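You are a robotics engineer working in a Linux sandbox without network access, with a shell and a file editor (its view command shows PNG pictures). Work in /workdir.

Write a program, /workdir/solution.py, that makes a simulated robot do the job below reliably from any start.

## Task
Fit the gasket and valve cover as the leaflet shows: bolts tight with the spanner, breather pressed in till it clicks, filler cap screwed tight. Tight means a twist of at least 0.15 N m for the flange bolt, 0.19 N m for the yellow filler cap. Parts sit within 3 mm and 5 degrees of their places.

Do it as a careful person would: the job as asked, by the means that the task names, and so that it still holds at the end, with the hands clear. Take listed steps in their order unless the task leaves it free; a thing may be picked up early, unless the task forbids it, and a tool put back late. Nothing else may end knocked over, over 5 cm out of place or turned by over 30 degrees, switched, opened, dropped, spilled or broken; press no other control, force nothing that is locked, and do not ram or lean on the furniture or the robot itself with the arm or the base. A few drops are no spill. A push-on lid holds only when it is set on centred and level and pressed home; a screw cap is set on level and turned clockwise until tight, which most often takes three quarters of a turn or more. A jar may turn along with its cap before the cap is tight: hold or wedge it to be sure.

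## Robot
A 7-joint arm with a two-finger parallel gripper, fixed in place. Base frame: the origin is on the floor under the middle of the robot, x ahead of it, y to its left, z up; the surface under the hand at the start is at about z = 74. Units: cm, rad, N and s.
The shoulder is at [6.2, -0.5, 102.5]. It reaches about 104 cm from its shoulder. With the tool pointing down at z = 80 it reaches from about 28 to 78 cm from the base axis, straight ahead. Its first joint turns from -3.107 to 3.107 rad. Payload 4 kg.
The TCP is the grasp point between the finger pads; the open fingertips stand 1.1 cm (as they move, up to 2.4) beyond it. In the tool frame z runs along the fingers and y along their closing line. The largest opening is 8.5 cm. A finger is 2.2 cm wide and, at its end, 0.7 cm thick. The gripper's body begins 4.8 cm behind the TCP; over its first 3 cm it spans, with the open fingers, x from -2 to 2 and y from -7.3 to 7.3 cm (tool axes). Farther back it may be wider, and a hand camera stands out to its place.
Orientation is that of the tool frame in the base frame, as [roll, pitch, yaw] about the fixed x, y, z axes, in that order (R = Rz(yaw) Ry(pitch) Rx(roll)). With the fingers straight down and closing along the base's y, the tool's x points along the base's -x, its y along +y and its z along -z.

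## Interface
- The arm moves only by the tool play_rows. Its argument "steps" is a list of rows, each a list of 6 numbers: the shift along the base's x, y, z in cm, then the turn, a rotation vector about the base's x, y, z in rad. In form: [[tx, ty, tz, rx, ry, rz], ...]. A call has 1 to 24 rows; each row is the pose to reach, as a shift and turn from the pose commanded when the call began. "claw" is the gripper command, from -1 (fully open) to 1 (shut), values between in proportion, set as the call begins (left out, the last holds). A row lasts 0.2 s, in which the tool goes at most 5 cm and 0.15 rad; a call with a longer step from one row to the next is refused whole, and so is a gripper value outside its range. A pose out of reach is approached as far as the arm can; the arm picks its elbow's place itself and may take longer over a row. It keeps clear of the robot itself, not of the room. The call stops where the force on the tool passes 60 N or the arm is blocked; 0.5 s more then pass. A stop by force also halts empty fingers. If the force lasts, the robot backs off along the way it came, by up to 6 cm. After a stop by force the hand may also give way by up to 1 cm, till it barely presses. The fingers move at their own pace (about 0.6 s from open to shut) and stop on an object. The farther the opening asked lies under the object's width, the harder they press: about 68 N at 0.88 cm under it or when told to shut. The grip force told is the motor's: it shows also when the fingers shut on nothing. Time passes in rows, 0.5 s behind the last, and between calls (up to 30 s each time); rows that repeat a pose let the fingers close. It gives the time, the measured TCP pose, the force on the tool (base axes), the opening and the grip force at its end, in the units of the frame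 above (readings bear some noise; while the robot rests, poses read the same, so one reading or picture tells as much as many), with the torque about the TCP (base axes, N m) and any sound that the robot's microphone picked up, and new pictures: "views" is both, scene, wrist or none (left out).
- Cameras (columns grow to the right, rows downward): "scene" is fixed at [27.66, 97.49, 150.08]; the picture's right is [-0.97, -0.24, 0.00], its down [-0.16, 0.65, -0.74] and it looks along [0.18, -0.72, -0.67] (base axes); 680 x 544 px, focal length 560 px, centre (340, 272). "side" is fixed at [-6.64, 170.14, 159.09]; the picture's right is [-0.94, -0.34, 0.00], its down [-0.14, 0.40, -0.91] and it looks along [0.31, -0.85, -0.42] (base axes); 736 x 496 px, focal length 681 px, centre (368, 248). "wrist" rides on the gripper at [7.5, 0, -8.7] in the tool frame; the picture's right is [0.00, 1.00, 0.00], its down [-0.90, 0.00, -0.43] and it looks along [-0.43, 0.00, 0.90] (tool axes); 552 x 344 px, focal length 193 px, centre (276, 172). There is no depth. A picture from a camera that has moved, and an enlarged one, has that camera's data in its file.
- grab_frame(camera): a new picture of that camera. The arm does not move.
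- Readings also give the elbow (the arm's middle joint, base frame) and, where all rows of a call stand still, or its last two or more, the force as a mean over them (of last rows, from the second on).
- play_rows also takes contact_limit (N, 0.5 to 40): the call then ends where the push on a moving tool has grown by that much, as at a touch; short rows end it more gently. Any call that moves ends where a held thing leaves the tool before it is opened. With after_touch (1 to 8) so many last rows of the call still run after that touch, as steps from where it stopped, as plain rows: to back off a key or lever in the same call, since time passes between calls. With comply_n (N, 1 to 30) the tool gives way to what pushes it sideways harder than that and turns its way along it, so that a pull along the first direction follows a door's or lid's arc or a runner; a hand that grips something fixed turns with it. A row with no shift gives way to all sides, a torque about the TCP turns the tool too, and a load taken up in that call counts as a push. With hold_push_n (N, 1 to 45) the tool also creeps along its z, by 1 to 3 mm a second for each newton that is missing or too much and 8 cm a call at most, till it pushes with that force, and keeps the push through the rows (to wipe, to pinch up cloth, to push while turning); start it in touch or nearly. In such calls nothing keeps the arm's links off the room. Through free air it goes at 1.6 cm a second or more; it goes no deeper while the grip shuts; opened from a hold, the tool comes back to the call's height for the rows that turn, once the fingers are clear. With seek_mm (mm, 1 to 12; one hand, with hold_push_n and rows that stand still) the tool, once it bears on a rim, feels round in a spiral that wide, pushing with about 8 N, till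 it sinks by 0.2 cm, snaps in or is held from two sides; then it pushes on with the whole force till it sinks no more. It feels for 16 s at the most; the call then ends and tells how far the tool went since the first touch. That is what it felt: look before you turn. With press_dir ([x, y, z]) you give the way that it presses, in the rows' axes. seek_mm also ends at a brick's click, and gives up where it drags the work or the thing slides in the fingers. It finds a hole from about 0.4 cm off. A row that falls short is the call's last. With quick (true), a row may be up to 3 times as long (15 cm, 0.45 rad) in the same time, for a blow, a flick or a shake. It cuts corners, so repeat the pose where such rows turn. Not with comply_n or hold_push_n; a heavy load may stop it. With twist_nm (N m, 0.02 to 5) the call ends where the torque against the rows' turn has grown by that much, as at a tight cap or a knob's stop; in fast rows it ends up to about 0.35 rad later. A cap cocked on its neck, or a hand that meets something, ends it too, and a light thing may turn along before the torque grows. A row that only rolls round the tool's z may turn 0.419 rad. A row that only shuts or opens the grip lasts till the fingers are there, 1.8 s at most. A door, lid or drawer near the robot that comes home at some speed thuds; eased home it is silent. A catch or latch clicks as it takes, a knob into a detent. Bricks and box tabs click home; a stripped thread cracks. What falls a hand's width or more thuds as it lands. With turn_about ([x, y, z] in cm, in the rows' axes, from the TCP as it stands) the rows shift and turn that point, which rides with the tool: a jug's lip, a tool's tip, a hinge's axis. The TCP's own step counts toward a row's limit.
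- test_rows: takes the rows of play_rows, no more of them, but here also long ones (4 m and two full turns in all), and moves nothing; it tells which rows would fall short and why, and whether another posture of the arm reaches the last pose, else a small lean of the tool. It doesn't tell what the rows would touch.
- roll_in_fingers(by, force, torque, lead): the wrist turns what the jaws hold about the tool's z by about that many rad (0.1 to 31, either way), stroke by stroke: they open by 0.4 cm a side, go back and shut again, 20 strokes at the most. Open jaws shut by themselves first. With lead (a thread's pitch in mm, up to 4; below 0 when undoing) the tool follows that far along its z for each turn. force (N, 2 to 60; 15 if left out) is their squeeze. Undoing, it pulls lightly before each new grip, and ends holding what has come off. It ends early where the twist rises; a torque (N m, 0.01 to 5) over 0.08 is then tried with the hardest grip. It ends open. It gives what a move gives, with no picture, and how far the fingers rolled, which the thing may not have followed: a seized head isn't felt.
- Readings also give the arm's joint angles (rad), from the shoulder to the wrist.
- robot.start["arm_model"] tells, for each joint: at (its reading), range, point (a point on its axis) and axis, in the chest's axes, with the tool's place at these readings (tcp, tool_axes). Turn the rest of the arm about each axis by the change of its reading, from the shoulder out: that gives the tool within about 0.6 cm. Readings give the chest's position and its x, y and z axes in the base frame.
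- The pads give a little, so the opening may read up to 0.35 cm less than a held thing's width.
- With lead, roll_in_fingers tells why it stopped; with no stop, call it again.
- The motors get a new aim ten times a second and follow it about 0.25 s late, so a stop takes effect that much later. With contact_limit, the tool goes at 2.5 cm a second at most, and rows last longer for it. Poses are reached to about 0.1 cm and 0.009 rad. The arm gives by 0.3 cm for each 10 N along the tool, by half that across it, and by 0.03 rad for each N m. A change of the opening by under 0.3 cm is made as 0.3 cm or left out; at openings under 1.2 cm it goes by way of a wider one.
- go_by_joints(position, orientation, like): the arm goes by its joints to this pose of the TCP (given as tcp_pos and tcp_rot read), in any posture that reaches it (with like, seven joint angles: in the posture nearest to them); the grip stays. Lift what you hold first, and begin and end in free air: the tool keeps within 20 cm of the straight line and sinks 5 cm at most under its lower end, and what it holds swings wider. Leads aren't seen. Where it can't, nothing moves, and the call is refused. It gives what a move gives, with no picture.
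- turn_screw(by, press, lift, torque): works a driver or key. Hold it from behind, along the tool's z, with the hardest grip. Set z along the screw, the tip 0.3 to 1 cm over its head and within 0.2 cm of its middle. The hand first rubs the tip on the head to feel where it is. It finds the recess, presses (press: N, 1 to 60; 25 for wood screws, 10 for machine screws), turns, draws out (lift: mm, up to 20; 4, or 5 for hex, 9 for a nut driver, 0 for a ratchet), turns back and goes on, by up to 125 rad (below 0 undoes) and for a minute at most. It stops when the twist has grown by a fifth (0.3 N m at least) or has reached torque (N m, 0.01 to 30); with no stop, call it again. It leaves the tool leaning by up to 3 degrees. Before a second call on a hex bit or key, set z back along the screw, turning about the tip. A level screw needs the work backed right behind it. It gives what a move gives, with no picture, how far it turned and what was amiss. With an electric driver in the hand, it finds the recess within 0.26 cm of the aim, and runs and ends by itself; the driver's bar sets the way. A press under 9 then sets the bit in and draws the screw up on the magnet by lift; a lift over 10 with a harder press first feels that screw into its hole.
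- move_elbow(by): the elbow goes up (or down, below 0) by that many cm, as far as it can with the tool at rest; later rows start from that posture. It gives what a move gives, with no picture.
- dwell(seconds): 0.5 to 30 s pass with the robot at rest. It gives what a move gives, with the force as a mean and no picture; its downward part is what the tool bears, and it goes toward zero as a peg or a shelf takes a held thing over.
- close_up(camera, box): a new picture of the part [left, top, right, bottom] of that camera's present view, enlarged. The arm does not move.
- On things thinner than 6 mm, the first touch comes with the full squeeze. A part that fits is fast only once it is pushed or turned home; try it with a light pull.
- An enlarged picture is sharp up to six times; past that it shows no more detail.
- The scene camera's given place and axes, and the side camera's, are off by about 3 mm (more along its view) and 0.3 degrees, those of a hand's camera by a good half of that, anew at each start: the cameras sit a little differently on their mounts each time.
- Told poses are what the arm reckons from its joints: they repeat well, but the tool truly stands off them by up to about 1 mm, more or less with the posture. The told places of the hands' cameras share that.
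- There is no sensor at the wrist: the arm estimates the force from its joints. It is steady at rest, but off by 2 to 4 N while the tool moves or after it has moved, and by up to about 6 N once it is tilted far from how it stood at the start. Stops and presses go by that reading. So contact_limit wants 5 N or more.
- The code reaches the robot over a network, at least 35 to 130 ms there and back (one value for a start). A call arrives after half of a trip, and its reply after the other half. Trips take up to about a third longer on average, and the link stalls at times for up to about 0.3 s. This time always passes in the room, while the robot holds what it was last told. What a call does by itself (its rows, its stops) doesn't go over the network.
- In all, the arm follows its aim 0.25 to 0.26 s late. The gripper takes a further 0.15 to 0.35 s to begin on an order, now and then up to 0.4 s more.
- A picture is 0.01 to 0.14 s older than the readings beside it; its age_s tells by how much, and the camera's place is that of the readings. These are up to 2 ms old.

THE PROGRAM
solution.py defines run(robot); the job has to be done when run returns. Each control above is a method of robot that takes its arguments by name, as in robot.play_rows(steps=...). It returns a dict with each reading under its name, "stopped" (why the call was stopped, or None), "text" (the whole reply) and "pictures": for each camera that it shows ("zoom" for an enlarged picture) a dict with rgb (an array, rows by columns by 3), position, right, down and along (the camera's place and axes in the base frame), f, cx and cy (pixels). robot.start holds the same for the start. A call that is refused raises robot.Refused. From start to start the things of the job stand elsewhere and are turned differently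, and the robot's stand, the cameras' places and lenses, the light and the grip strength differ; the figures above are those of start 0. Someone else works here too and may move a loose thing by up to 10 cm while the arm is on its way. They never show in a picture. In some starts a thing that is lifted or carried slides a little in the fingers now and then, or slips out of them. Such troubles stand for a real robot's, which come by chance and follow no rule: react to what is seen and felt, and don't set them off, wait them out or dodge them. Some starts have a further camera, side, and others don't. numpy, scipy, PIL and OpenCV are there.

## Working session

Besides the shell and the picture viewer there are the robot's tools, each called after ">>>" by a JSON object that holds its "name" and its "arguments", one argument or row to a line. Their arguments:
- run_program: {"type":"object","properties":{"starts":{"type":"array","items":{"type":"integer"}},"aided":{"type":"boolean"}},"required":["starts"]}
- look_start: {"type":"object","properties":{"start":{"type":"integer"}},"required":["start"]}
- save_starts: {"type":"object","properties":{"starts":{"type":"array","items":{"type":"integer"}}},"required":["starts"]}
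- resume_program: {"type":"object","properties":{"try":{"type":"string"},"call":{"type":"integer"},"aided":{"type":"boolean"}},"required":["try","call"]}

Start 0 reads:
clock: 0.0
tcp_pos: [45.74, -7.37, 110.27]
tcp_rot: [3.141, 0.0, 3.142]
ft_force: [0.0, 0.0, 0.0]
torque: [0.0, 0.0, 0.0]
opening: 8.53
finger_force: 0.2
joint angles: [0.305, 0.236, 0.649, 1.445, -0.141, 1.506, -2.803]
elbow: [15.9, 2.41, 143.31]
chest position: [0.0, -0.01, 102.47]
chest axes: [[1.0, 0.0, 0.0], [0.0, 1.0, 0.0], [0.0, 0.0, 1.0]]
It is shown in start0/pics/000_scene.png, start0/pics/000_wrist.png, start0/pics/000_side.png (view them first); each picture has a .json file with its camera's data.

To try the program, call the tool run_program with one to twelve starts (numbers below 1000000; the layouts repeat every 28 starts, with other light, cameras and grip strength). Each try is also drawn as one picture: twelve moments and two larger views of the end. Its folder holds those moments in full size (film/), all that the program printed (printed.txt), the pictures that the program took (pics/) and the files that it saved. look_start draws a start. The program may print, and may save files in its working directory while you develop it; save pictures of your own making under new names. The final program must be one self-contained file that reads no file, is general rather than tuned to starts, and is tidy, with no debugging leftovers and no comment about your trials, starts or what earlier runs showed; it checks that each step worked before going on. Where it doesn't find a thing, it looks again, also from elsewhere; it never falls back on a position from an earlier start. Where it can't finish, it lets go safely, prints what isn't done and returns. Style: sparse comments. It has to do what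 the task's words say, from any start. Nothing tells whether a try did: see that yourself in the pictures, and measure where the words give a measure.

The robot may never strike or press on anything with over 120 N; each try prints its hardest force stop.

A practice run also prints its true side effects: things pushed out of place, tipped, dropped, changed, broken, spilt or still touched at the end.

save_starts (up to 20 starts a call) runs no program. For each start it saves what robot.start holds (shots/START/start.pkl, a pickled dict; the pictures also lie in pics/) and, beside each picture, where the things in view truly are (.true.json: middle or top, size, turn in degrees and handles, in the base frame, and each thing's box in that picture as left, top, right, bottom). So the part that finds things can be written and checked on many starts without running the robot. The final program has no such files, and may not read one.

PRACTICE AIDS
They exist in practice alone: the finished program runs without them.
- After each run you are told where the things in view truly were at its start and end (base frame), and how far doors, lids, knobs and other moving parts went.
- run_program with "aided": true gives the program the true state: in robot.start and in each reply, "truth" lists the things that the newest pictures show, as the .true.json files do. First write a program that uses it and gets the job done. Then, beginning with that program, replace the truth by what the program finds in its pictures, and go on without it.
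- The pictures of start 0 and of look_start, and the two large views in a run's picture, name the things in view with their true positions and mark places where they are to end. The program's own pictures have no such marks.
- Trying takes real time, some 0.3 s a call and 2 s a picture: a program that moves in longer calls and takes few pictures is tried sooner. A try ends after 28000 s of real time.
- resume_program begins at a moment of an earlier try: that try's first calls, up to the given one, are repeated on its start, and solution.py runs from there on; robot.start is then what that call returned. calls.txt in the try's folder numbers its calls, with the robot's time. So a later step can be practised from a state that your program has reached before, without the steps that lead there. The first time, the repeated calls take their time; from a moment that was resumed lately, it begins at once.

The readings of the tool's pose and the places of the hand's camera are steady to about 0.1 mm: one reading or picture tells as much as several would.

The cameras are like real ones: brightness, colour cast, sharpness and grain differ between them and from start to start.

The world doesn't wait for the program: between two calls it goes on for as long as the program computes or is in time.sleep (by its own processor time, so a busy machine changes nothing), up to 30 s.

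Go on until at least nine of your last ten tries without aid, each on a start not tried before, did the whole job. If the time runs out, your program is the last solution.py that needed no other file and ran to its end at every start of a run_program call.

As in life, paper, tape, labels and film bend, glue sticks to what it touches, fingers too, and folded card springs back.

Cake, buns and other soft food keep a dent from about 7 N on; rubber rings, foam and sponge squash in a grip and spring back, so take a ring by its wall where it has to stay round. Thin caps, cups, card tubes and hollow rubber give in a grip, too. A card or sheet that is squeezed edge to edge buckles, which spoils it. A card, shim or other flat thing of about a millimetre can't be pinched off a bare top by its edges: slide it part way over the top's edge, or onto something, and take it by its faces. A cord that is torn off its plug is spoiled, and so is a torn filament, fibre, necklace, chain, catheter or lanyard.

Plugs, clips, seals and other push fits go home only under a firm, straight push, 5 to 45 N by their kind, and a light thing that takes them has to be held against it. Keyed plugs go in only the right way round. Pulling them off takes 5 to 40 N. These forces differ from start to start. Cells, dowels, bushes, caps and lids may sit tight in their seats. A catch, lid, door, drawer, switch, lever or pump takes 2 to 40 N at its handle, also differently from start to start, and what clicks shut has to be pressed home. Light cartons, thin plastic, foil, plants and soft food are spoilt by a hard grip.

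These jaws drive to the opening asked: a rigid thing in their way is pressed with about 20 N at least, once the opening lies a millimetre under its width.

```bash
cd /workdir && ls -laR . | head -50 && cat start0/pics/*.json && nproc && free -g && python3 -V
```

```text
.:
total 16
drwxr-xr-x  4 agent agent 4096 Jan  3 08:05 .
drwxr-xr-x 22 root  root  4096 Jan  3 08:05 ..
drwxr-xr-x  2 agent agent 4096 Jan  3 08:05 pics
drwxr-xr-x  3 agent agent 4096 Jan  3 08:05 start0

./pics:
total 8
drwxr-xr-x 2 agent agent 4096 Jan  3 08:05 .
drwxr-xr-x 4 agent agent 4096 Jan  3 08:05 ..

./start0:
total 12
drwxr-xr-x 3 agent agent 4096 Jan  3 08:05 .
drwxr-xr-x 4 agent agent 4096 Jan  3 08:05 ..
drwxr-xr-x 2 agent agent 4096 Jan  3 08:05 pics

./start0/pics:
total 1380
drwxr-xr-x 2 agent agent   4096 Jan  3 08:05 .
drwxr-xr-x 3 agent agent   4096 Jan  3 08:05 ..
-rw-r--r-- 1 agent agent    194 Jan  1  1970 000_scene.json
-rw-r--r-- 1 agent agent 553576 Jan  1  1970 000_scene.png
-rw-r--r-- 1 agent agent    197 Jan  1  1970 000_side.json
-rw-r--r-- 1 agent agent 513148 Jan  1  1970 000_side.png
-rw-r--r-- 1 agent agent    195 Jan  1  1970 000_wrist.json
-rw-r--r-- 1 agent agent 315506 Jan  1  1970 000_wrist.png
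{"position": [27.66, 97.49, 150.08], "right": [-0.9707, -0.2404, 0.0], "down": [-0.1612, 0.651, -0.7418], "along": [0.1783, -0.72, -0.6707], "f": 559.7, "cx": 340.0, "cy": 272.0, "age_s": 0.044}{"position": [-6.64, 170.14, 159.09], "right": [-0.9393, -0.3432, 0.0], "down": [-0.1443, 0.395, -0.9073], "along": [0.3114, -0.8522, -0.4205], "f": 681.4, "cx": 368.0, "cy": 248.0, "age_s": 0.068}{"position": [38.21, -7.39, 119.11], "right": [0.0016, 1.0, -0.0011], "down": [0.9028, -0.0009, 0.4301], "along": [0.4301, -0.0018, -0.9028], "f": 192.8, "cx": 276.0, "cy": 172.0, "age_s": 0.027}2
               total        used        free      shared  buff/cache   available
Mem:               3           0           3           0           0           3
Swap:              0           0           0
Python 3.13.15
```

View /workdir/start0/pics/000_scene.png

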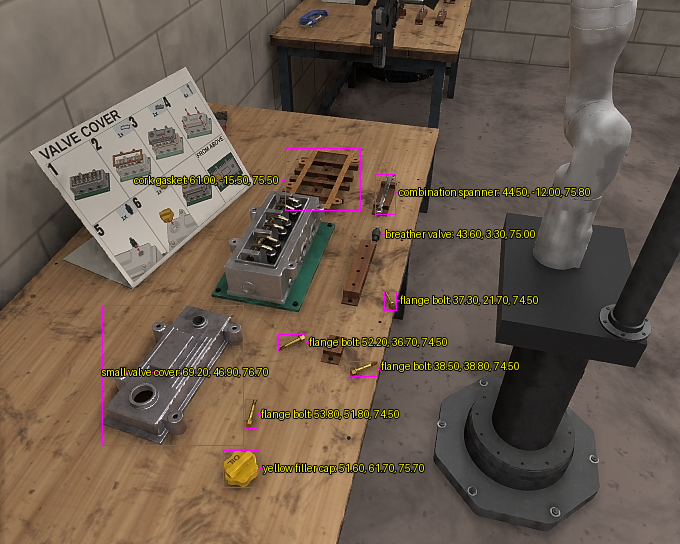

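View /workdir/start0/pics/000_wrist.png

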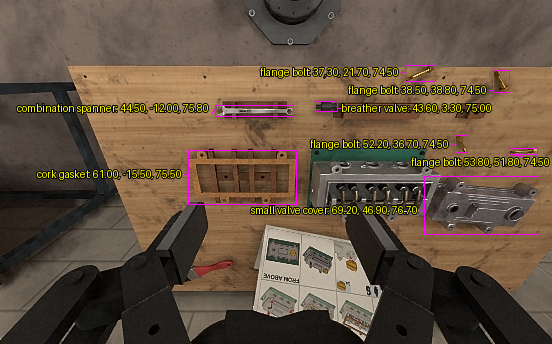

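View /workdir/start0/pics/000_side.png

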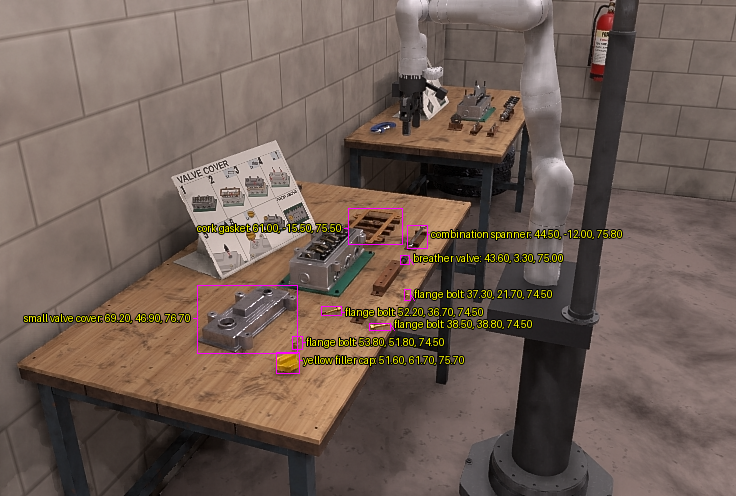

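>>> {"name": "save_starts", "arguments": {
  "starts": [0,1,2,3,4,5,6,7,8,9,10,11,12,13,14,15,16,17,18,19]
}}

```text
shots/0: start.pkl, pics/000_scene.true.json, pics/000_wrist.true.json, pics/000_side.true.json
shots/1: start.pkl, pics/000_scene.true.json, pics/000_wrist.true.json, pics/000_side.true.json
shots/2: start.pkl, pics/000_scene.true.json, pics/000_wrist.true.json, pics/000_side.true.json
shots/3: start.pkl, pics/000_scene.true.json, pics/000_wrist.true.json, pics/000_side.true.json
shots/4: start.pkl, pics/000_scene.true.json, pics/000_wrist.true.json, pics/000_side.true.json
shots/5: start.pkl, pics/000_scene.true.json, pics/000_wrist.true.json, pics/000_side.true.json
shots/6: start.pkl, pics/000_scene.true.json, pics/000_wrist.true.json, pics/000_side.true.json
shots/7: start.pkl, pics/000_scene.true.json, pics/000_wrist.true.json, pics/000_side.true.json
shots/8: start.pkl, pics/000_scene.true.json, pics/000_wrist.true.json, pics/000_side.true.json
shots/9: start.pkl, pics/000_scene.true.json, pics/000_wrist.true.json, pics/000_side.true.json
shots/10: start.pkl, pics/000_scene.true.json, pics/000_wrist.true.json, pics/000_side.true.json
shots/11: start.pkl, pics/000_scene.true.json, pics/000_wrist.true.json, pics/000_side.true.json
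shots/12: start.pkl, pics/000_scene.true.json, pics/000_wrist.true.json, pics/000_side.true.json
shots/13: start.pkl, pics/000_scene.true.json, pics/000_wrist.true.json, pics/000_side.true.json
shots/14: start.pkl, pics/000_scene.true.json, pics/000_wrist.true.json, pics/000_side.true.json
shots/15: start.pkl, pics/000_scene.true.json, pics/000_wrist.true.json, pics/000_side.true.json
shots/16: start.pkl, pics/000_scene.true.json, pics/000_wrist.true.json, pics/000_side.true.json
shots/17: start.pkl, pics/000_scene.true.json, pics/000_wrist.true.json, pics/000_side.true.json
shots/18: start.pkl, pics/000_scene.true.json, pics/000_wrist.true.json, pics/000_side.true.json
shots/19: start.pkl, pics/000_scene.true.json, pics/000_wrist.true.json, pics/000_side.true.json
```

```bash
cd /workdir && ls -R shots/0 && cat shots/0/pics/*scene.true.json; python3 -c "
import pickle
d=pickle.load(open('shots/0/start.pkl','rb'))
for k,v in d.items():
    if k!='pictures': print(k,':',v)
print({k:list(v.keys()) for k,v in d['pictures'].items()})
"; pip list 2>/dev/null
```

```text
shots/0:
pics
start.pkl

shots/0/pics:
000_scene.json
000_scene.png
000_scene.true.json
000_side.json
000_side.png
000_side.true.json
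000_wrist.json
000_wrist.png
000_wrist.true.json
{"time_s": 0.0, "things": [{"name": "cork gasket", "centre": [61.0, -15.5, 75.5], "size": [25.8, 15.1, 0.3], "yaw": -90.0, "tilt": 0, "foot_top_z": [75.4, 75.7], "box": [285, 148, 360, 210]}, {"name": "small valve cover", "centre": [69.2, 46.9, 76.7], "size": [25.8, 15.1, 5.4], "yaw": -96.0, "tilt": 0, "foot_top_z": [74.0, 79.4], "box": [102, 305, 243, 445]}, {"name": "flange bolt", "centre": [38.5, 38.8, 74.5], "size": [1.4, 1.4, 5.1], "yaw": 159.0, "tilt": 85, "foot_top_z": [73.5, 75.5], "box": [349, 361, 377, 376]}, {"name": "flange bolt", "centre": [53.8, 51.8, 74.5], "size": [1.4, 1.4, 5.1], "yaw": -82.0, "tilt": 85, "foot_top_z": [73.6, 75.4], "box": [245, 399, 257, 428]}, {"name": "flange bolt", "centre": [37.3, 21.7, 74.5], "size": [1.4, 1.4, 5.1], "yaw": -129.0, "tilt": 85, "foot_top_z": [73.5, 75.5], "box": [384, 291, 396, 310]}, {"name": "flange bolt", "centre": [52.2, 36.7, 74.5], "size": [1.4, 1.4, 5.1], "yaw": 111.0, "tilt": 85, "foot_top_z": [73.5, 75.5], "box": [278, 334, 305, 351]}, {"name": "breather valve", "centre": [43.6, 3.3, 75.0], "size": [1.9, 1.9, 4.6], "yaw": -87.0, "tilt": 91, "foot_top_z": [74.0, 76.0], "box": [371, 227, 381, 243]}, {"name": "yellow filler cap", "centre": [51.6, 61.7, 75.7], "size": [5.2, 4.7, 3.4], "yaw": 63.0, "tilt": 0, "foot_top_z": [74.0, 77.4], "box": [223, 450, 259, 487]}, {"name": "combination spanner", "centre": [44.5, -12.0, 75.8], "size": [16.6, 2.2, 0.7], "yaw": -90.0, "tilt": 0, "foot_top_z": [75.5, 76.1], "box": [375, 174, 395, 214]}]}stopped : None
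text : clock: 0.0
tcp_pos: [45.74, -7.37, 110.27]
tcp_rot: [3.141, 0.0, 3.142]
ft_force: [0.0, 0.0, 0.0]
torque: [0.0, 0.0, 0.0]
opening: 8.53
finger_force: 0.2
joint angles: [0.305, 0.236, 0.649, 1.445, -0.141, 1.506, -2.803]
elbow: [15.9, 2.41, 143.31]
chest position: [0.0, -0.01, 102.47]
chest axes: [[1.0, 0.0, 0.0], [0.0, 1.0, 0.0], [0.0, 0.0, 1.0]]
clock : 0.0
tcp_pos : [45.74, -7.37, 110.27]
tcp_rot : [3.141, 0.0, 3.142]
ft_force : [0.0, 0.0, 0.0]
torque : [0.0, 0.0, 0.0]
opening : 8.53
finger_force : 0.2
joint angles : [0.305, 0.236, 0.649, 1.445, -0.141, 1.506, -2.803]
elbow : [15.9, 2.41, 143.31]
chest position : [0.0, -0.01, 102.47]
chest axes : [[1.0, 0.0, 0.0], [0.0, 1.0, 0.0], [0.0, 0.0, 1.0]]
arm_model : {'at': [0.30613, 0.23544, 0.64961, 1.44601, -0.1419, 1.50692, -2.80282], 'range': [[-3.05433, 3.05433], [-2.19911, 2.19911], [-3.05433, 3.05433], [0.03491, 2.53073], [-3.05433, 3.05433], [-2.04204, 2.04204], [-3.05433, 3.05433]], 'point': [[6.0, 0.0, -12.84], [6.16, -0.51, 0.0], [11.03, 0.36, 20.46], [15.92, 2.44, 40.82], [35.74, -3.89, 39.41], [45.72, -7.39, 38.74], [45.73, -7.37, 22.0]], 'axis': [[0.0, 0.0, 1.0], [-0.3014, 0.9535, 0.0], [-0.2225, -0.0703, -0.9724], [0.3209, 0.9365, -0.1412], [-0.9411, 0.332, 0.0633], [0.3327, 0.943, -0.0001], [-0.0004, 0.0002, 1.0]], 'slides': [False, False, False, False, False, False, False], 'tcp': [45.74, -7.38, 7.79], 'tool_axes': [[-1.0, 0.0004, -0.0004], [0.0004, 1.0, -0.0002], [0.0004, -0.0002, -1.0]]}
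{'scene': ['position', 'right', 'down', 'along', 'f', 'cx', 'cy', 'age_s', 'rgb'], 'wrist': ['position', 'right', 'down', 'along', 'f', 'cx', 'cy', 'age_s', 'rgb'], 'side': ['position', 'right', 'down', 'along', 'f', 'cx', 'cy', 'age_s', 'rgb']}
```

>>> {"name": "save_starts", "arguments": {
  "starts": [20,21,22,23,24,25,26,27,28,29,30,31,32,33,34,35,36,37,38,39]
}}

```text
shots/20: start.pkl, pics/000_scene.true.json, pics/000_wrist.true.json, pics/000_side.true.json
shots/21: start.pkl, pics/000_scene.true.json, pics/000_wrist.true.json, pics/000_side.true.json
shots/22: start.pkl, pics/000_scene.true.json, pics/000_wrist.true.json, pics/000_side.true.json
shots/23: start.pkl, pics/000_scene.true.json, pics/000_wrist.true.json, pics/000_side.true.json
shots/24: start.pkl, pics/000_scene.true.json, pics/000_wrist.true.json, pics/000_side.true.json
shots/25: start.pkl, pics/000_scene.true.json, pics/000_wrist.true.json, pics/000_side.true.json
shots/26: start.pkl, pics/000_scene.true.json, pics/000_wrist.true.json, pics/000_side.true.json
shots/27: start.pkl, pics/000_scene.true.json, pics/000_wrist.true.json, pics/000_side.true.json
shots/28: start.pkl, pics/000_scene.true.json, pics/000_wrist.true.json, pics/000_side.true.json
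shots/29: start.pkl, pics/000_scene.true.json, pics/000_wrist.true.json, pics/000_side.true.json
shots/30: start.pkl, pics/000_scene.true.json, pics/000_wrist.true.json, pics/000_side.true.json
shots/31: start.pkl, pics/000_scene.true.json, pics/000_wrist.true.json, pics/000_side.true.json
shots/32: start.pkl, pics/000_scene.true.json, pics/000_wrist.true.json, pics/000_side.true.json
shots/33: start.pkl, pics/000_scene.true.json, pics/000_wrist.true.json, pics/000_side.true.json
shots/34: start.pkl, pics/000_scene.true.json, pics/000_wrist.true.json, pics/000_side.true.json
shots/35: start.pkl, pics/000_scene.true.json, pics/000_wrist.true.json, pics/000_side.true.json
shots/36: start.pkl, pics/000_scene.true.json, pics/000_wrist.true.json, pics/000_side.true.json
shots/37: start.pkl, pics/000_scene.true.json, pics/000_wrist.true.json, pics/000_side.true.json
shots/38: start.pkl, pics/000_scene.true.json, pics/000_wrist.true.json, pics/000_side.true.json
shots/39: start.pkl, pics/000_scene.true.json, pics/000_wrist.true.json, pics/000_side.true.json
```

```bash
cd /workdir && mkdir -p dev && cat > dev/summ.py <<'E'
import pickle,json,glob,sys
for s in range(40):
    d=pickle.load(open(f'shots/{s}/start.pkl','rb'))
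    print(s,d['tcp_pos'],d['tcp_rot'],d['chest position'],{k:(v['rgb'].shape[:2],v['f'],[round(x) for x in v['position']]) for k,v in d['pictures'].items()})
    T={}
    for f in glob.glob(f'shots/{s}/pics/*.true.json'):
        for t in json.load(open(f))['things']:
            T[(t['name'],tuple(t['centre']))]=t
    if s<int(sys.argv[1]):
      for k in sorted(T): t=T[k];print('    ',t['name'],t['centre'],t['size'],t['yaw'],t['tilt'])
E
python3 dev/summ.py 8; python3 -c "
import cv2,scipy,numpy;print(cv2.__version__,scipy.__version__,numpy.__version__)
import importlib
for m in ['matplotlib','sklearn','torch','skimage','numba']:
    try: importlib.import_module(m);print(m)
    except Exception as e: print('no',m)
"; which gcc g++
```

```text
0 [45.74, -7.37, 110.27] [3.141, 0.0, 3.142] [0.0, -0.01, 102.47] {'scene': ((544, 680), 559.7, [28, 97, 150]), 'wrist': ((344, 552), 192.8, [38, -7, 119]), 'side': ((496, 736), 681.4, [-7, 170, 159])}
     breather valve [43.6, 3.3, 75.0] [1.9, 1.9, 4.6] -87.0 91
     combination spanner [44.5, -12.0, 75.8] [16.6, 2.2, 0.7] -90.0 0
     cork gasket [61.0, -15.5, 75.5] [25.8, 15.1, 0.3] -90.0 0
     flange bolt [37.3, 21.7, 74.5] [1.4, 1.4, 5.1] -129.0 85
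     flange bolt [38.5, 38.8, 74.5] [1.4, 1.4, 5.1] 159.0 85
     flange bolt [52.2, 36.7, 74.5] [1.4, 1.4, 5.1] 111.0 85
     flange bolt [53.8, 51.8, 74.5] [1.4, 1.4, 5.1] -82.0 85
     small valve cover [69.2, 46.9, 76.7] [25.8, 15.1, 5.4] -96.0 0
     yellow filler cap [51.6, 61.7, 75.7] [5.2, 4.7, 3.4] 63.0 0
1 [46.0, 0.31, 104.8] [3.142, 0.0, 3.141] [0.01, -0.0, 102.46] {'scene': ((544, 680), 645.7, [-10, 72, 167]), 'wrist': ((344, 552), 192.8, [38, 0, 114]), 'side': ((496, 736), 591.5, [12, 118, 127])}
     breather valve [45.5, 35.6, 74.9] [1.9, 1.9, 4.6] -65.0 90
     combination spanner [44.5, -7.0, 75.8] [16.6, 2.2, 0.7] -90.0 0
     cork gasket [61.0, -10.5, 75.5] [25.8, 15.1, 0.3] -90.0 0
     flange bolt [39.6, 4.6, 74.5] [1.4, 1.4, 5.1] -102.0 85
     flange bolt [40.2, 59.4, 74.5] [1.4, 1.4, 5.1] -169.0 85
     flange bolt [48.3, 22.1, 74.5] [1.4, 1.4, 5.1] -128.0 85
     flange bolt [51.8, 29.9, 74.9] [1.4, 1.4, 5.1] -179.0 97
     small valve cover [58.2, 62.7, 76.7] [25.8, 15.1, 5.4] 112.0 0
     yellow filler cap [56.5, 41.7, 75.7] [5.2, 4.7, 3.4] -95.0 0
2 [41.85, 19.06, 107.1] [-3.141, 0.0, -3.141] [0.01, -0.01, 102.47] {'scene': ((544, 680), 621.7, [9, -54, 155]), 'wrist': ((344, 552), 192.8, [34, 19, 116]), 'side': ((496, 736), 681.4, [26, 134, 124])}
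     breather valve [44.5, 22.6, 74.9] [1.9, 1.9, 4.6] -76.0 90
     cork gasket [66.0, -25.5, 75.5] [25.8, 15.1, 0.3] -90.0 0
     flange bolt [43.7, -7.1, 74.5] [1.4, 1.4, 5.1] -90.0 85
     flange bolt [47.6, 30.6, 74.5] [1.4, 1.4, 5.1] 86.0 85
     flange bolt [53.1, 18.1, 74.5] [1.4, 1.4, 5.1] -165.0 85
     flange bolt [54.9, 0.4, 74.5] [1.4, 1.4, 5.1] -138.0 85
     small valve cover [71.0, 34.9, 76.7] [25.8, 15.1, 5.4] 72.0 0
     yellow filler cap [49.7, 50.1, 75.7] [5.2, 4.7, 3.4] 68.0 0
3 [18.42, 32.78, 110.3] [3.141, -0.002, 3.14] [-0.02, 0.0, 102.49] {'scene': ((544, 680), 670.3, [13, 76, 165]), 'wrist': ((344, 552), 192.8, [11, 33, 119]), 'side': ((496, 736), 570.9, [53, -67, 123])}
     breather valve [54.1, 47.1, 74.9] [1.9, 1.9, 4.6] -180.0 90
     cork gasket [66.0, -5.5, 75.5] [25.8, 15.1, 0.3] -90.0 0
     flange bolt [51.3, 12.5, 74.5] [1.4, 1.4, 5.1] -114.0 85
     flange bolt [52.7, 37.8, 74.5] [1.4, 1.4, 5.1] 167.0 85
     flange bolt [53.7, 58.8, 74.5] [1.4, 1.4, 5.1] -152.0 85
     flange bolt [55.9, 26.4, 74.5] [1.4, 1.4, 5.1] -175.0 85
     small valve cover [68.7, 53.0, 76.7] [25.8, 15.1, 5.4] 71.0 0
     yellow filler cap [43.8, 39.5, 75.7] [5.2, 4.7, 3.4] -80.0 0
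4 [41.35, 20.13, 111.7] [-3.141, 0.0, 3.141] [-0.0, -0.01, 102.47] {'scene': ((544, 680), 747.3, [1, 99, 168]), 'wrist': ((344, 552), 192.8, [34, 20, 121]), 'side': ((496, 736), 681.4, [16, -112, 136])}
     breather valve [40.2, 36.0, 74.9] [1.9, 1.9, 4.6] 101.0 90
     cork gasket [61.0, -20.5, 75.5] [25.8, 15.1, 0.3] -90.0 0
     flange bolt [39.4, 17.4, 74.5] [1.4, 1.4, 5.1] -157.0 85
     flange bolt [47.6, 6.3, 74.5] [1.4, 1.4, 5.1] -161.0 85
     flange bolt [50.5, 22.2, 74.5] [1.4, 1.4, 5.1] 134.0 85
     flange bolt [51.9, 6.8, 74.5] [1.4, 1.4, 5.1] -22.0 85
     small valve cover [65.0, 35.0, 76.7] [25.8, 15.1, 5.4] 175.0 0
     yellow filler cap [42.8, 25.4, 75.7] [5.2, 4.7, 3.4] 51.0 0
5 [47.28, -26.79, 108.66] [-3.14, 0.0, 3.141] [0.01, -0.02, 102.48] {'scene': ((544, 680), 611.7, [31, 103, 142]), 'wrist': ((344, 552), 192.8, [40, -27, 117]), 'side': ((496, 736), 681.4, [3, -58, 130])}
     breather valve [46.8, 35.8, 74.9] [1.9, 1.9, 4.6] -130.0 90
     combination spanner [49.5, -7.0, 75.8] [16.6, 2.2, 0.7] -90.0 0
     cork gasket [66.0, -10.5, 75.5] [25.8, 15.1, 0.3] -90.0 0
     flange bolt [42.3, 19.9, 74.3] [1.4, 1.4, 5.1] -175.0 90
     flange bolt [43.6, 8.6, 74.5] [1.4, 1.4, 5.1] 43.0 85
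     flange bolt [44.5, 38.3, 74.5] [1.4, 1.4, 5.1] 157.0 85
     flange bolt [46.0, 30.4, 74.5] [1.4, 1.4, 5.1] 178.0 85
     small valve cover [67.9, 52.4, 76.7] [25.8, 15.1, 5.4] -104.0 0
     yellow filler cap [46.9, 56.8, 75.7] [5.2, 4.7, 3.4] -176.0 0
6 [41.64, 18.95, 104.07] [-3.141, 0.005, -3.138] [-0.0, -0.01, 102.49] {'scene': ((544, 680), 658.9, [7, 83, 173]), 'wrist': ((344, 552), 192.8, [34, 19, 113]), 'side': ((496, 736), 681.4, [-50, 120, 142])}
     breather valve [30.8, 62.8, 74.9] [1.9, 1.9, 4.6] 104.0 90
     combination spanner [34.5, 3.0, 75.8] [16.6, 2.2, 0.7] -90.0 0
     cork gasket [51.0, -0.5, 75.5] [25.8, 15.1, 0.3] -90.0 0
     flange bolt [29.4, 18.1, 74.5] [1.4, 1.4, 5.1] -96.0 85
     flange bolt [44.9, 47.8, 74.5] [1.4, 1.4, 5.1] 93.0 85
     flange bolt [50.4, 14.7, 74.5] [1.4, 1.4, 5.1] -68.0 85
     flange bolt [58.5, 45.3, 74.9] [1.4, 1.4, 5.1] 62.0 96
     small valve cover [52.8, 66.0, 76.7] [25.8, 15.1, 5.4] 89.0 0
     yellow filler cap [39.7, 31.7, 75.7] [5.2, 4.7, 3.4] 64.0 0
7 [40.59, -10.4, 109.58] [3.14, 0.004, 3.14] [0.0, -0.01, 102.49] {'scene': ((544, 680), 601.6, [2, 62, 158]), 'wrist': ((344, 552), 192.8, [33, -10, 118]), 'side': ((496, 736), 657.8, [16, -71, 119])}
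     breather valve [49.5, 52.2, 74.9] [1.9, 1.9, 4.6] -73.0 90
     combination spanner [49.5, -12.0, 75.8] [16.6, 2.2, 0.7] -90.0 0
     cork gasket [66.0, -15.5, 75.5] [25.8, 15.1, 0.3] -90.0 0
     flange bolt [44.0, 4.0, 74.5] [1.4, 1.4, 5.1] -161.0 85
     flange bolt [44.0, 39.5, 74.5] [1.4, 1.4, 5.1] 162.0 85
     flange bolt [52.7, 1.0, 74.5] [1.4, 1.4, 5.1] 130.0 85
     flange bolt [56.2, 18.4, 74.5] [1.4, 1.4, 5.1] 49.0 85
     small valve cover [68.2, 36.8, 76.7] [25.8, 15.1, 5.4] -179.0 0
     yellow filler cap [65.4, 51.1, 75.7] [5.2, 4.7, 3.4] 41.0 0
8 [42.41, -29.51, 110.94] [-3.142, 0.0, 3.141] [0.0, 0.01, 102.49] {'scene': ((544, 680), 649.5, [2, 72, 153]), 'wrist': ((344, 552), 192.8, [35, -30, 120]), 'side': ((496, 736), 533.6, [52, -76, 134])}
9 [44.86, -9.93, 103.45] [-3.142, 0.0, -3.141] [0.0, 0.01, 102.47] {'scene': ((544, 680), 622.6, [8, 83, 145]), 'wrist': ((344, 552), 192.8, [37, -10, 112]), 'side': ((496, 736), 612.3, [7, -68, 110])}
10 [28.6, 35.99, 109.31] [3.14, 0.0, -3.141] [0.01, -0.01, 102.47] {'scene': ((544, 680), 747.3, [15, -44, 202]), 'wrist': ((344, 552), 192.8, [21, 36, 118]), 'side': ((496, 736), 681.4, [-7, 125, 134])}
11 [29.57, 31.79, 109.63] [-3.142, 0.0, 3.14] [0.01, 0.03, 102.48] {'scene': ((544, 680), 666.1, [22, -54, 157]), 'wrist': ((344, 552), 192.8, [22, 32, 118]), 'side': ((496, 736), 681.4, [-18, 88, 117])}
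12 [45.17, -8.81, 111.32] [3.14, 0.0, -3.142] [0.0, 0.01, 102.47] {'scene': ((544, 680), 747.3, [-40, 96, 159]), 'wrist': ((344, 552), 192.8, [38, -9, 120]), 'side': ((496, 736), 566.1, [45, -75, 126])}
13 [37.04, 27.24, 113.17] [-3.141, -0.002, 3.141] [-0.01, 0.02, 102.48] {'scene': ((544, 680), 747.3, [30, -83, 180]), 'wrist': ((344, 552), 192.8, [30, 27, 122]), 'side': ((496, 736), 681.4, [1, -68, 116])}
14 [45.67, -5.42, 103.01] [-3.142, 0.0, 3.142] [0.02, -0.01, 102.49] {'scene': ((544, 680), 747.3, [57, 79, 162]), 'wrist': ((344, 552), 192.8, [38, -5, 112]), 'side': ((496, 736), 681.4, [27, 132, 139])}
15 [45.95, 2.12, 108.3] [-3.141, 0.0, 3.14] [-0.0, 0.03, 102.47] {'scene': ((544, 680), 558.1, [42, 77, 156]), 'wrist': ((344, 552), 192.8, [38, 2, 117]), 'side': ((496, 736), 651.4, [7, -54, 124])}
16 [43.51, -11.42, 108.75] [-3.14, 0.002, -3.141] [-0.0, -0.0, 102.48] {'scene': ((544, 680), 525.0, [41, 80, 160]), 'wrist': ((344, 552), 192.8, [36, -11, 118]), 'side': ((496, 736), 666.2, [-7, -70, 108])}
17 [44.63, 11.03, 112.14] [-3.142, 0.0, -3.142] [-0.01, -0.02, 102.48] {'scene': ((544, 680), 648.2, [39, -41, 161]), 'wrist': ((344, 552), 192.8, [37, 11, 121]), 'side': ((496, 736), 681.4, [24, -96, 131])}
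18 [39.51, -23.47, 109.92] [3.142, 0.0, 3.14] [-0.0, -0.0, 102.47] {'scene': ((544, 680), 747.3, [-62, -55, 199]), 'wrist': ((344, 552), 192.8, [32, -23, 119]), 'side': ((496, 736), 681.4, [48, 50, 121])}
19 [35.09, 27.14, 103.25] [-3.142, 0.0, 3.141] [-0.01, 0.01, 102.48] {'scene': ((544, 680), 747.3, [24, -65, 200]), 'wrist': ((344, 552), 192.8, [28, 27, 112]), 'side': ((496, 736), 681.4, [3, 88, 117])}
20 [35.75, 25.04, 102.65] [3.14, 0.002, -3.141] [0.0, 0.0, 102.47] {'scene': ((544, 680), 747.3, [9, -46, 151]), 'wrist': ((344, 552), 192.8, [28, 25, 111]), 'side': ((496, 736), 616.3, [39, 122, 119])}
21 [31.99, 31.29, 103.97] [3.141, 0.0, 3.141] [0.01, -0.01, 102.48] {'scene': ((544, 680), 546.3, [-36, 70, 166]), 'wrist': ((344, 552), 192.8, [24, 31, 113]), 'side': ((496, 736), 681.4, [-74, 128, 128])}
22 [45.07, -9.05, 109.92] [3.142, 0.0, 3.142] [0.01, -0.0, 102.49] {'scene': ((544, 680), 692.5, [1, -52, 150]), 'wrist': ((344, 552), 192.8, [38, -9, 119]), 'side': ((496, 736), 647.0, [20, 88, 129])}
23 [44.52, 16.34, 107.4] [-3.142, 0.0, -3.141] [-0.01, 0.0, 102.48] {'scene': ((544, 680), 637.5, [16, 84, 147]), 'wrist': ((344, 552), 192.8, [37, 16, 116]), 'side': ((496, 736), 681.4, [-14, -99, 123])}
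24 [36.96, 6.87, 113.15] [3.142, -0.002, 3.141] [0.02, 0.0, 102.49] {'scene': ((544, 680), 664.6, [29, -65, 145]), 'wrist': ((344, 552), 192.8, [29, 7, 122]), 'side': ((496, 736), 641.9, [-7, 89, 128])}
25 [42.18, -18.23, 111.33] [3.141, 0.0, -3.142] [-0.01, -0.02, 102.47] {'scene': ((544, 680), 747.3, [-10, 111, 159]), 'wrist': ((344, 552), 192.8, [35, -18, 120]), 'side': ((496, 736), 679.6, [18, -73, 114])}
26 [41.73, 19.31, 110.68] [-3.142, 0.0, -3.141] [0.0, -0.01, 102.47] {'scene': ((544, 680), 726.2, [21, -44, 166]), 'wrist': ((344, 552), 192.8, [34, 19, 120]), 'side': ((496, 736), 569.7, [35, 110, 131])}
27 [45.47, 6.73, 108.18] [3.141, 0.0, -3.142] [0.02, 0.01, 102.49] {'scene': ((544, 680), 747.3, [2, -62, 195]), 'wrist': ((344, 552), 192.8, [38, 7, 117]), 'side': ((496, 736), 681.4, [-35, 112, 121])}
28 [31.15, 33.8, 106.89] [-3.141, 0.0, -3.141] [0.0, 0.01, 102.47] {'scene': ((544, 680), 725.8, [17, -57, 150]), 'wrist': ((344, 552), 192.8, [24, 34, 116]), 'side': ((496, 736), 558.4, [39, 111, 127])}
29 [22.98, 29.76, 110.49] [-3.142, 0.0, 3.141] [0.0, -0.0, 102.48] {'scene': ((544, 680), 597.9, [31, -45, 165]), 'wrist': ((344, 552), 192.8, [15, 30, 119]), 'side': ((496, 736), 681.4, [17, -105, 121])}
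30 [45.15, -21.98, 105.23] [-3.141, 0.0, -3.142] [-0.02, 0.02, 102.49] {'scene': ((544, 680), 516.9, [31, 64, 171]), 'wrist': ((344, 552), 192.8, [38, -22, 114]), 'side': ((496, 736), 619.0, [18, 97, 113])}
31 [24.93, 38.63, 106.64] [-3.142, 0.0, -3.14] [0.01, -0.0, 102.49] {'scene': ((544, 680), 630.9, [41, -53, 146]), 'wrist': ((344, 552), 192.8, [17, 39, 115]), 'side': ((496, 736), 681.4, [-2, 97, 110])}
32 [46.81, 13.65, 107.81] [3.141, 0.0, 3.142] [-0.01, -0.01, 102.49] {'scene': ((544, 680), 745.0, [8, -58, 151]), 'wrist': ((344, 552), 192.8, [39, 14, 117]), 'side': ((496, 736), 681.4, [-4, 118, 126])}
33 [29.96, 22.76, 111.74] [3.141, 0.0, -3.14] [0.0, -0.0, 102.48] {'scene': ((544, 680), 569.0, [37, 96, 159]), 'wrist': ((344, 552), 192.8, [22, 23, 121]), 'side': ((496, 736), 663.2, [15, -68, 119])}
34 [48.03, 2.36, 103.02] [3.14, -0.002, -3.141] [-0.02, -0.0, 102.5] {'scene': ((544, 680), 674.9, [-24, 86, 147]), 'wrist': ((344, 552), 192.8, [41, 2, 112]), 'side': ((496, 736), 681.4, [-93, 140, 128])}
35 [45.83, 4.11, 108.2] [-3.141, 0.0, 3.14] [0.0, -0.0, 102.5] {'scene': ((544, 680), 563.2, [24, 74, 161]), 'wrist': ((344, 552), 192.8, [38, 4, 117]), 'side': ((496, 736), 681.4, [-13, 119, 132])}
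36 [37.06, 27.18, 109.52] [-3.142, 0.002, -3.142] [0.0, 0.01, 102.49] {'scene': ((544, 680), 603.3, [47, -64, 154]), 'wrist': ((344, 552), 192.8, [30, 27, 118]), 'side': ((496, 736), 638.9, [-13, 78, 125])}
37 [30.83, 33.67, 111.36] [-3.142, 0.0, 3.14] [-0.0, -0.0, 102.48] {'scene': ((544, 680), 609.4, [39, -38, 175]), 'wrist': ((344, 552), 192.8, [23, 34, 120]), 'side': ((496, 736), 659.3, [-11, -54, 110])}
38 [35.57, 22.84, 109.92] [-3.142, 0.0, -3.141] [-0.02, -0.02, 102.48] {'scene': ((544, 680), 644.6, [22, 64, 171]), 'wrist': ((344, 552), 192.8, [28, 23, 119]), 'side': ((496, 736), 681.4, [-6, 88, 108])}
39 [50.65, -19.62, 105.16] [3.141, 0.0, 3.142] [0.01, -0.0, 102.49] {'scene': ((544, 680), 651.0, [6, 94, 140]), 'wrist': ((344, 552), 192.8, [43, -20, 114]), 'side': ((496, 736), 681.4, [7, -64, 133])}
4.12.0 1.16.1 2.3.5
no matplotlib
no sklearn
no torch
no skimage
no numbawhich: no gcc in (/usr/local/sbin:/usr/local/bin:/usr/sbin:/usr/bin:/sbin:/bin)
which: no g++ in (/usr/local/sbin:/usr/local/bin:/usr/sbin:/usr/bin:/sbin:/bin)
```

```bash
cd /workdir && cat > dev/mont.py <<'E'
import pickle,sys,numpy as np,cv2
def mont(ims,cols,path):
    h=max(i.shape[0] for i in ims);w=max(i.shape[1] for i in ims)
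    rows=(len(ims)+cols-1)//cols
    M=np.zeros((rows*h,cols*w,3),np.uint8)
    for k,i in enumerate(ims):
        M[k//cols*h:k//cols*h+i.shape[0],k%cols*w:k%cols*w+i.shape[1]]=i
    cv2.imwrite(path,M[:,:,::-1])
if __name__=='__main__':
  for g in range(5):
    ims=[]
    for s in range(g*6,g*6+6):
        d=pickle.load(open(f'shots/{s}/start.pkl','rb'))
        i=np.ascontiguousarray(d['pictures']['scene']['rgb']).copy()
        cv2.putText(i,str(s),(10,30),0,1,(255,255,0),2)
        ims.append(i)
    mont(ims,3,f'dev/m{g}.png')
E
python3 dev/mont.py
```

```text
(no output)
```

View /workdir/dev/m0.png

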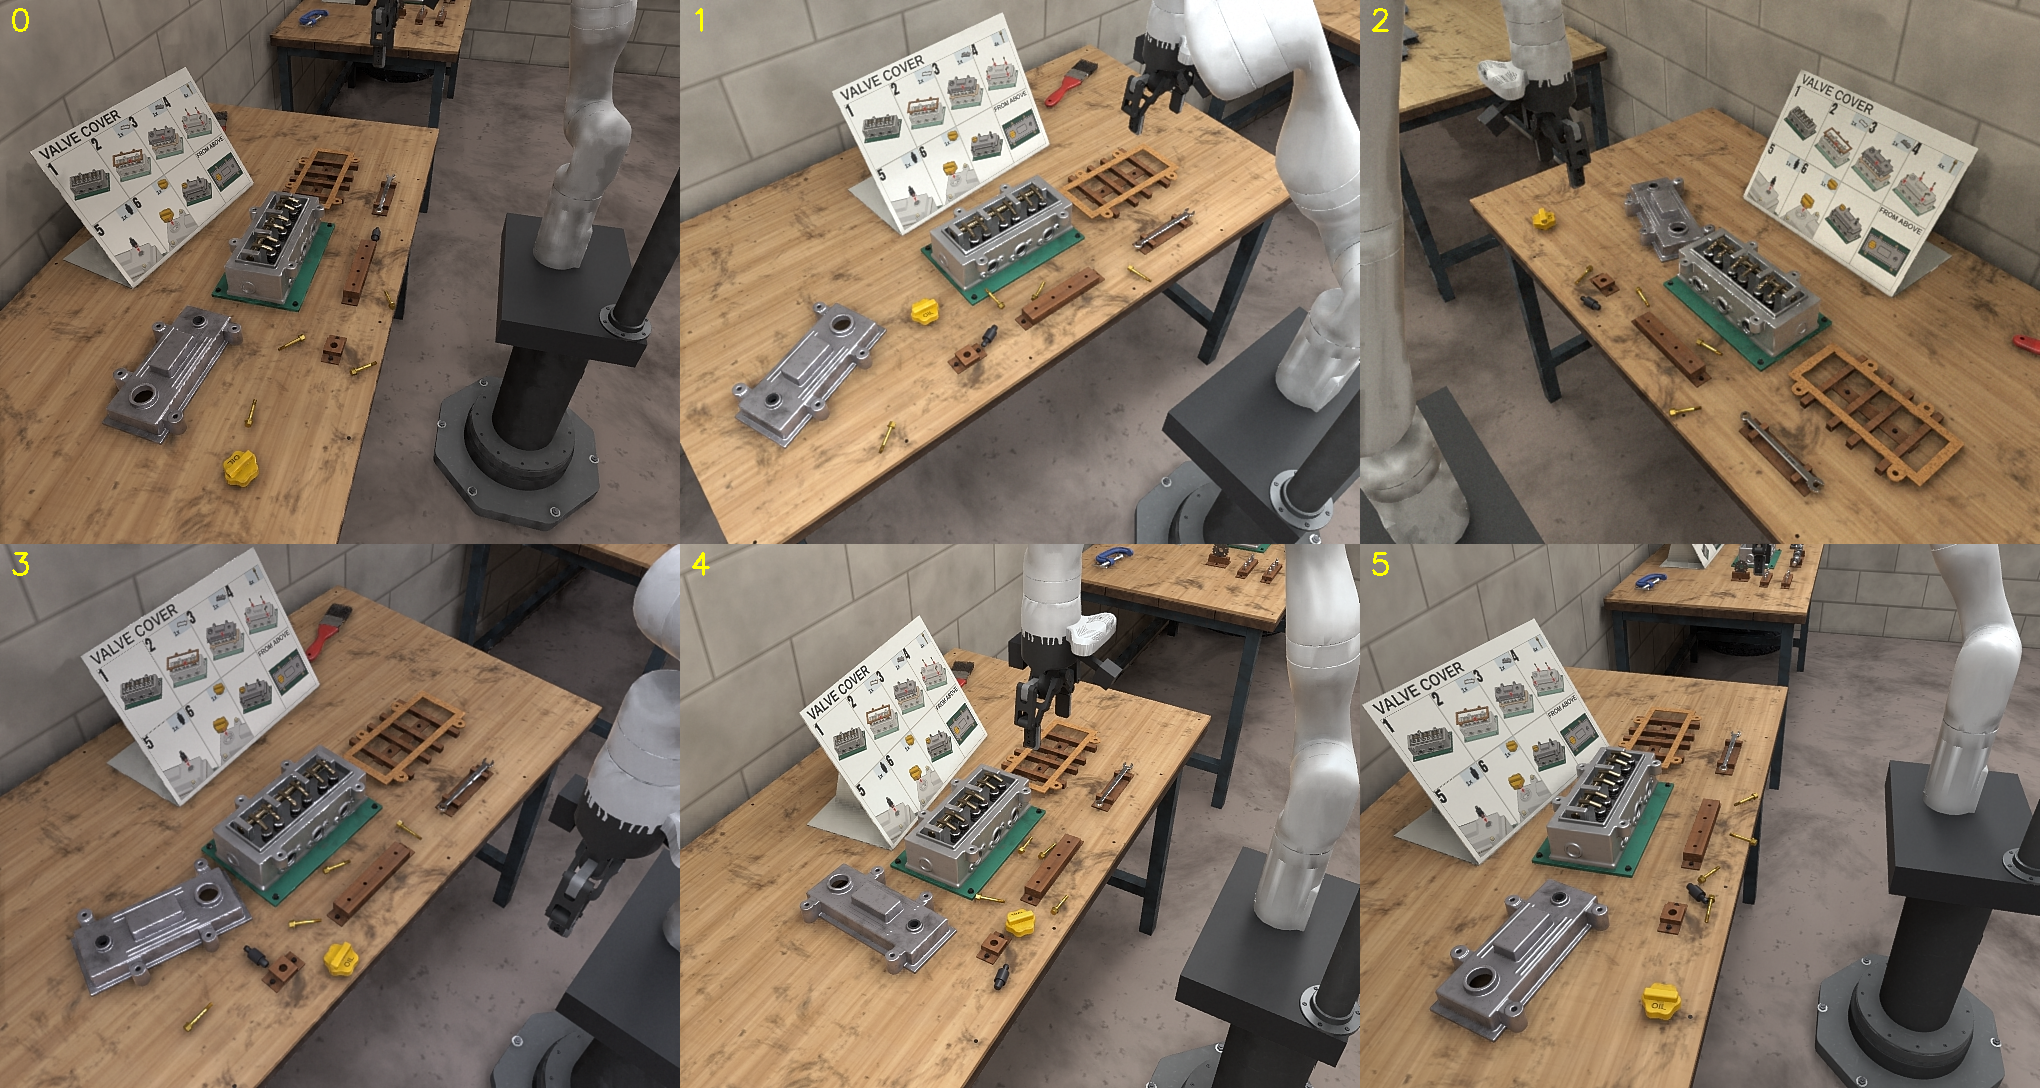

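View /workdir/dev/m1.png

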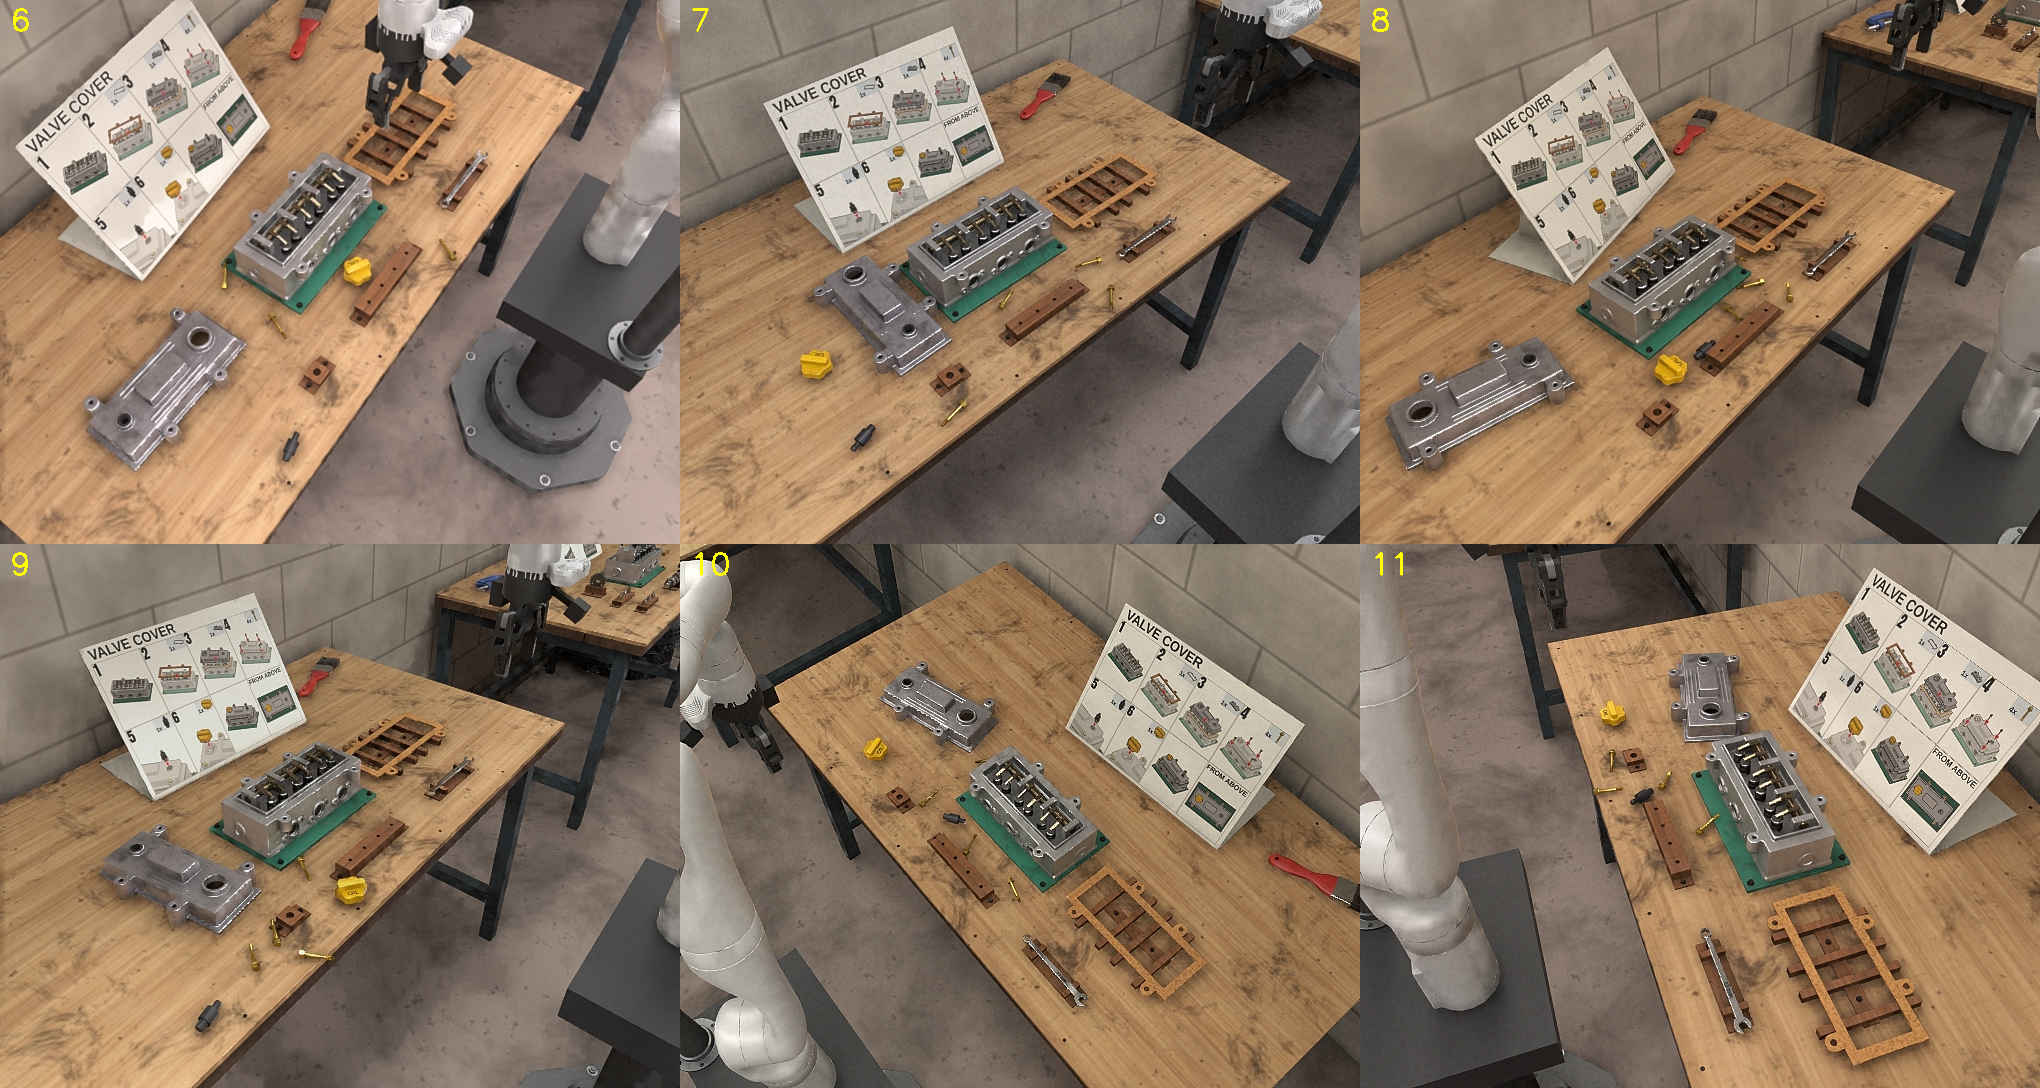

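```bash
cd /workdir && cat > solution.py <<'E'
import numpy as np, cv2, pickle
from scipy.spatial.transform import Rotation as Rot
def proj(c,P):
    d=np.asarray(P,float)-c['position']
    z=d@np.array(c['along'])
    return np.array([c['cx']+c['f']*(d@np.array(c['right']))/z,c['cy']+c['f']*(d@np.array(c['down']))/z])
def run(robot):
    r=robot.close_up(camera='scene',box=[145,10,380,240])
    print(r['text'],{k:(v if k!='rgb' else v.shape) for k,v in r['pictures']['zoom'].items()})
    for b in ([160,60,280,160],[250,20,360,130],[185,120,300,235],[270,80,380,190]):
        r=robot.close_up(camera='scene',box=b)
        print({k:(v if k!='rgb' else v.shape) for k,v in r['pictures']['zoom'].items()})
    print(dir(robot))
    r=robot.play_rows(steps=[[0,0,1,0,0,0]],views='wrist')
    print({k:v for k,v in r.items() if k!='pictures'})
    r=robot.test_rows(steps=[[0,0,-20,0,0,0],[0,0,-20,0,1.5,0]])
    print({k:v for k,v in r.items() if k!='pictures'})
    r=robot.close_up(camera='wrist',box=[200,100,292,157])
    print({k:(v if k!='rgb' else v.shape) for k,v in r['pictures']['zoom'].items()})
    r=robot.close_up(camera='wrist',box=[0,0,552,344])
    print({k:(v if k!='rgb' else v.shape) for k,v in r['pictures']['zoom'].items()})
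    r=robot.close_up(camera='wrist',box=[200,100,220,120])
    print({k:(v if k!='rgb' else v.shape) for k,v in r['pictures']['zoom'].items()})
E
```

```text
(no output)
```

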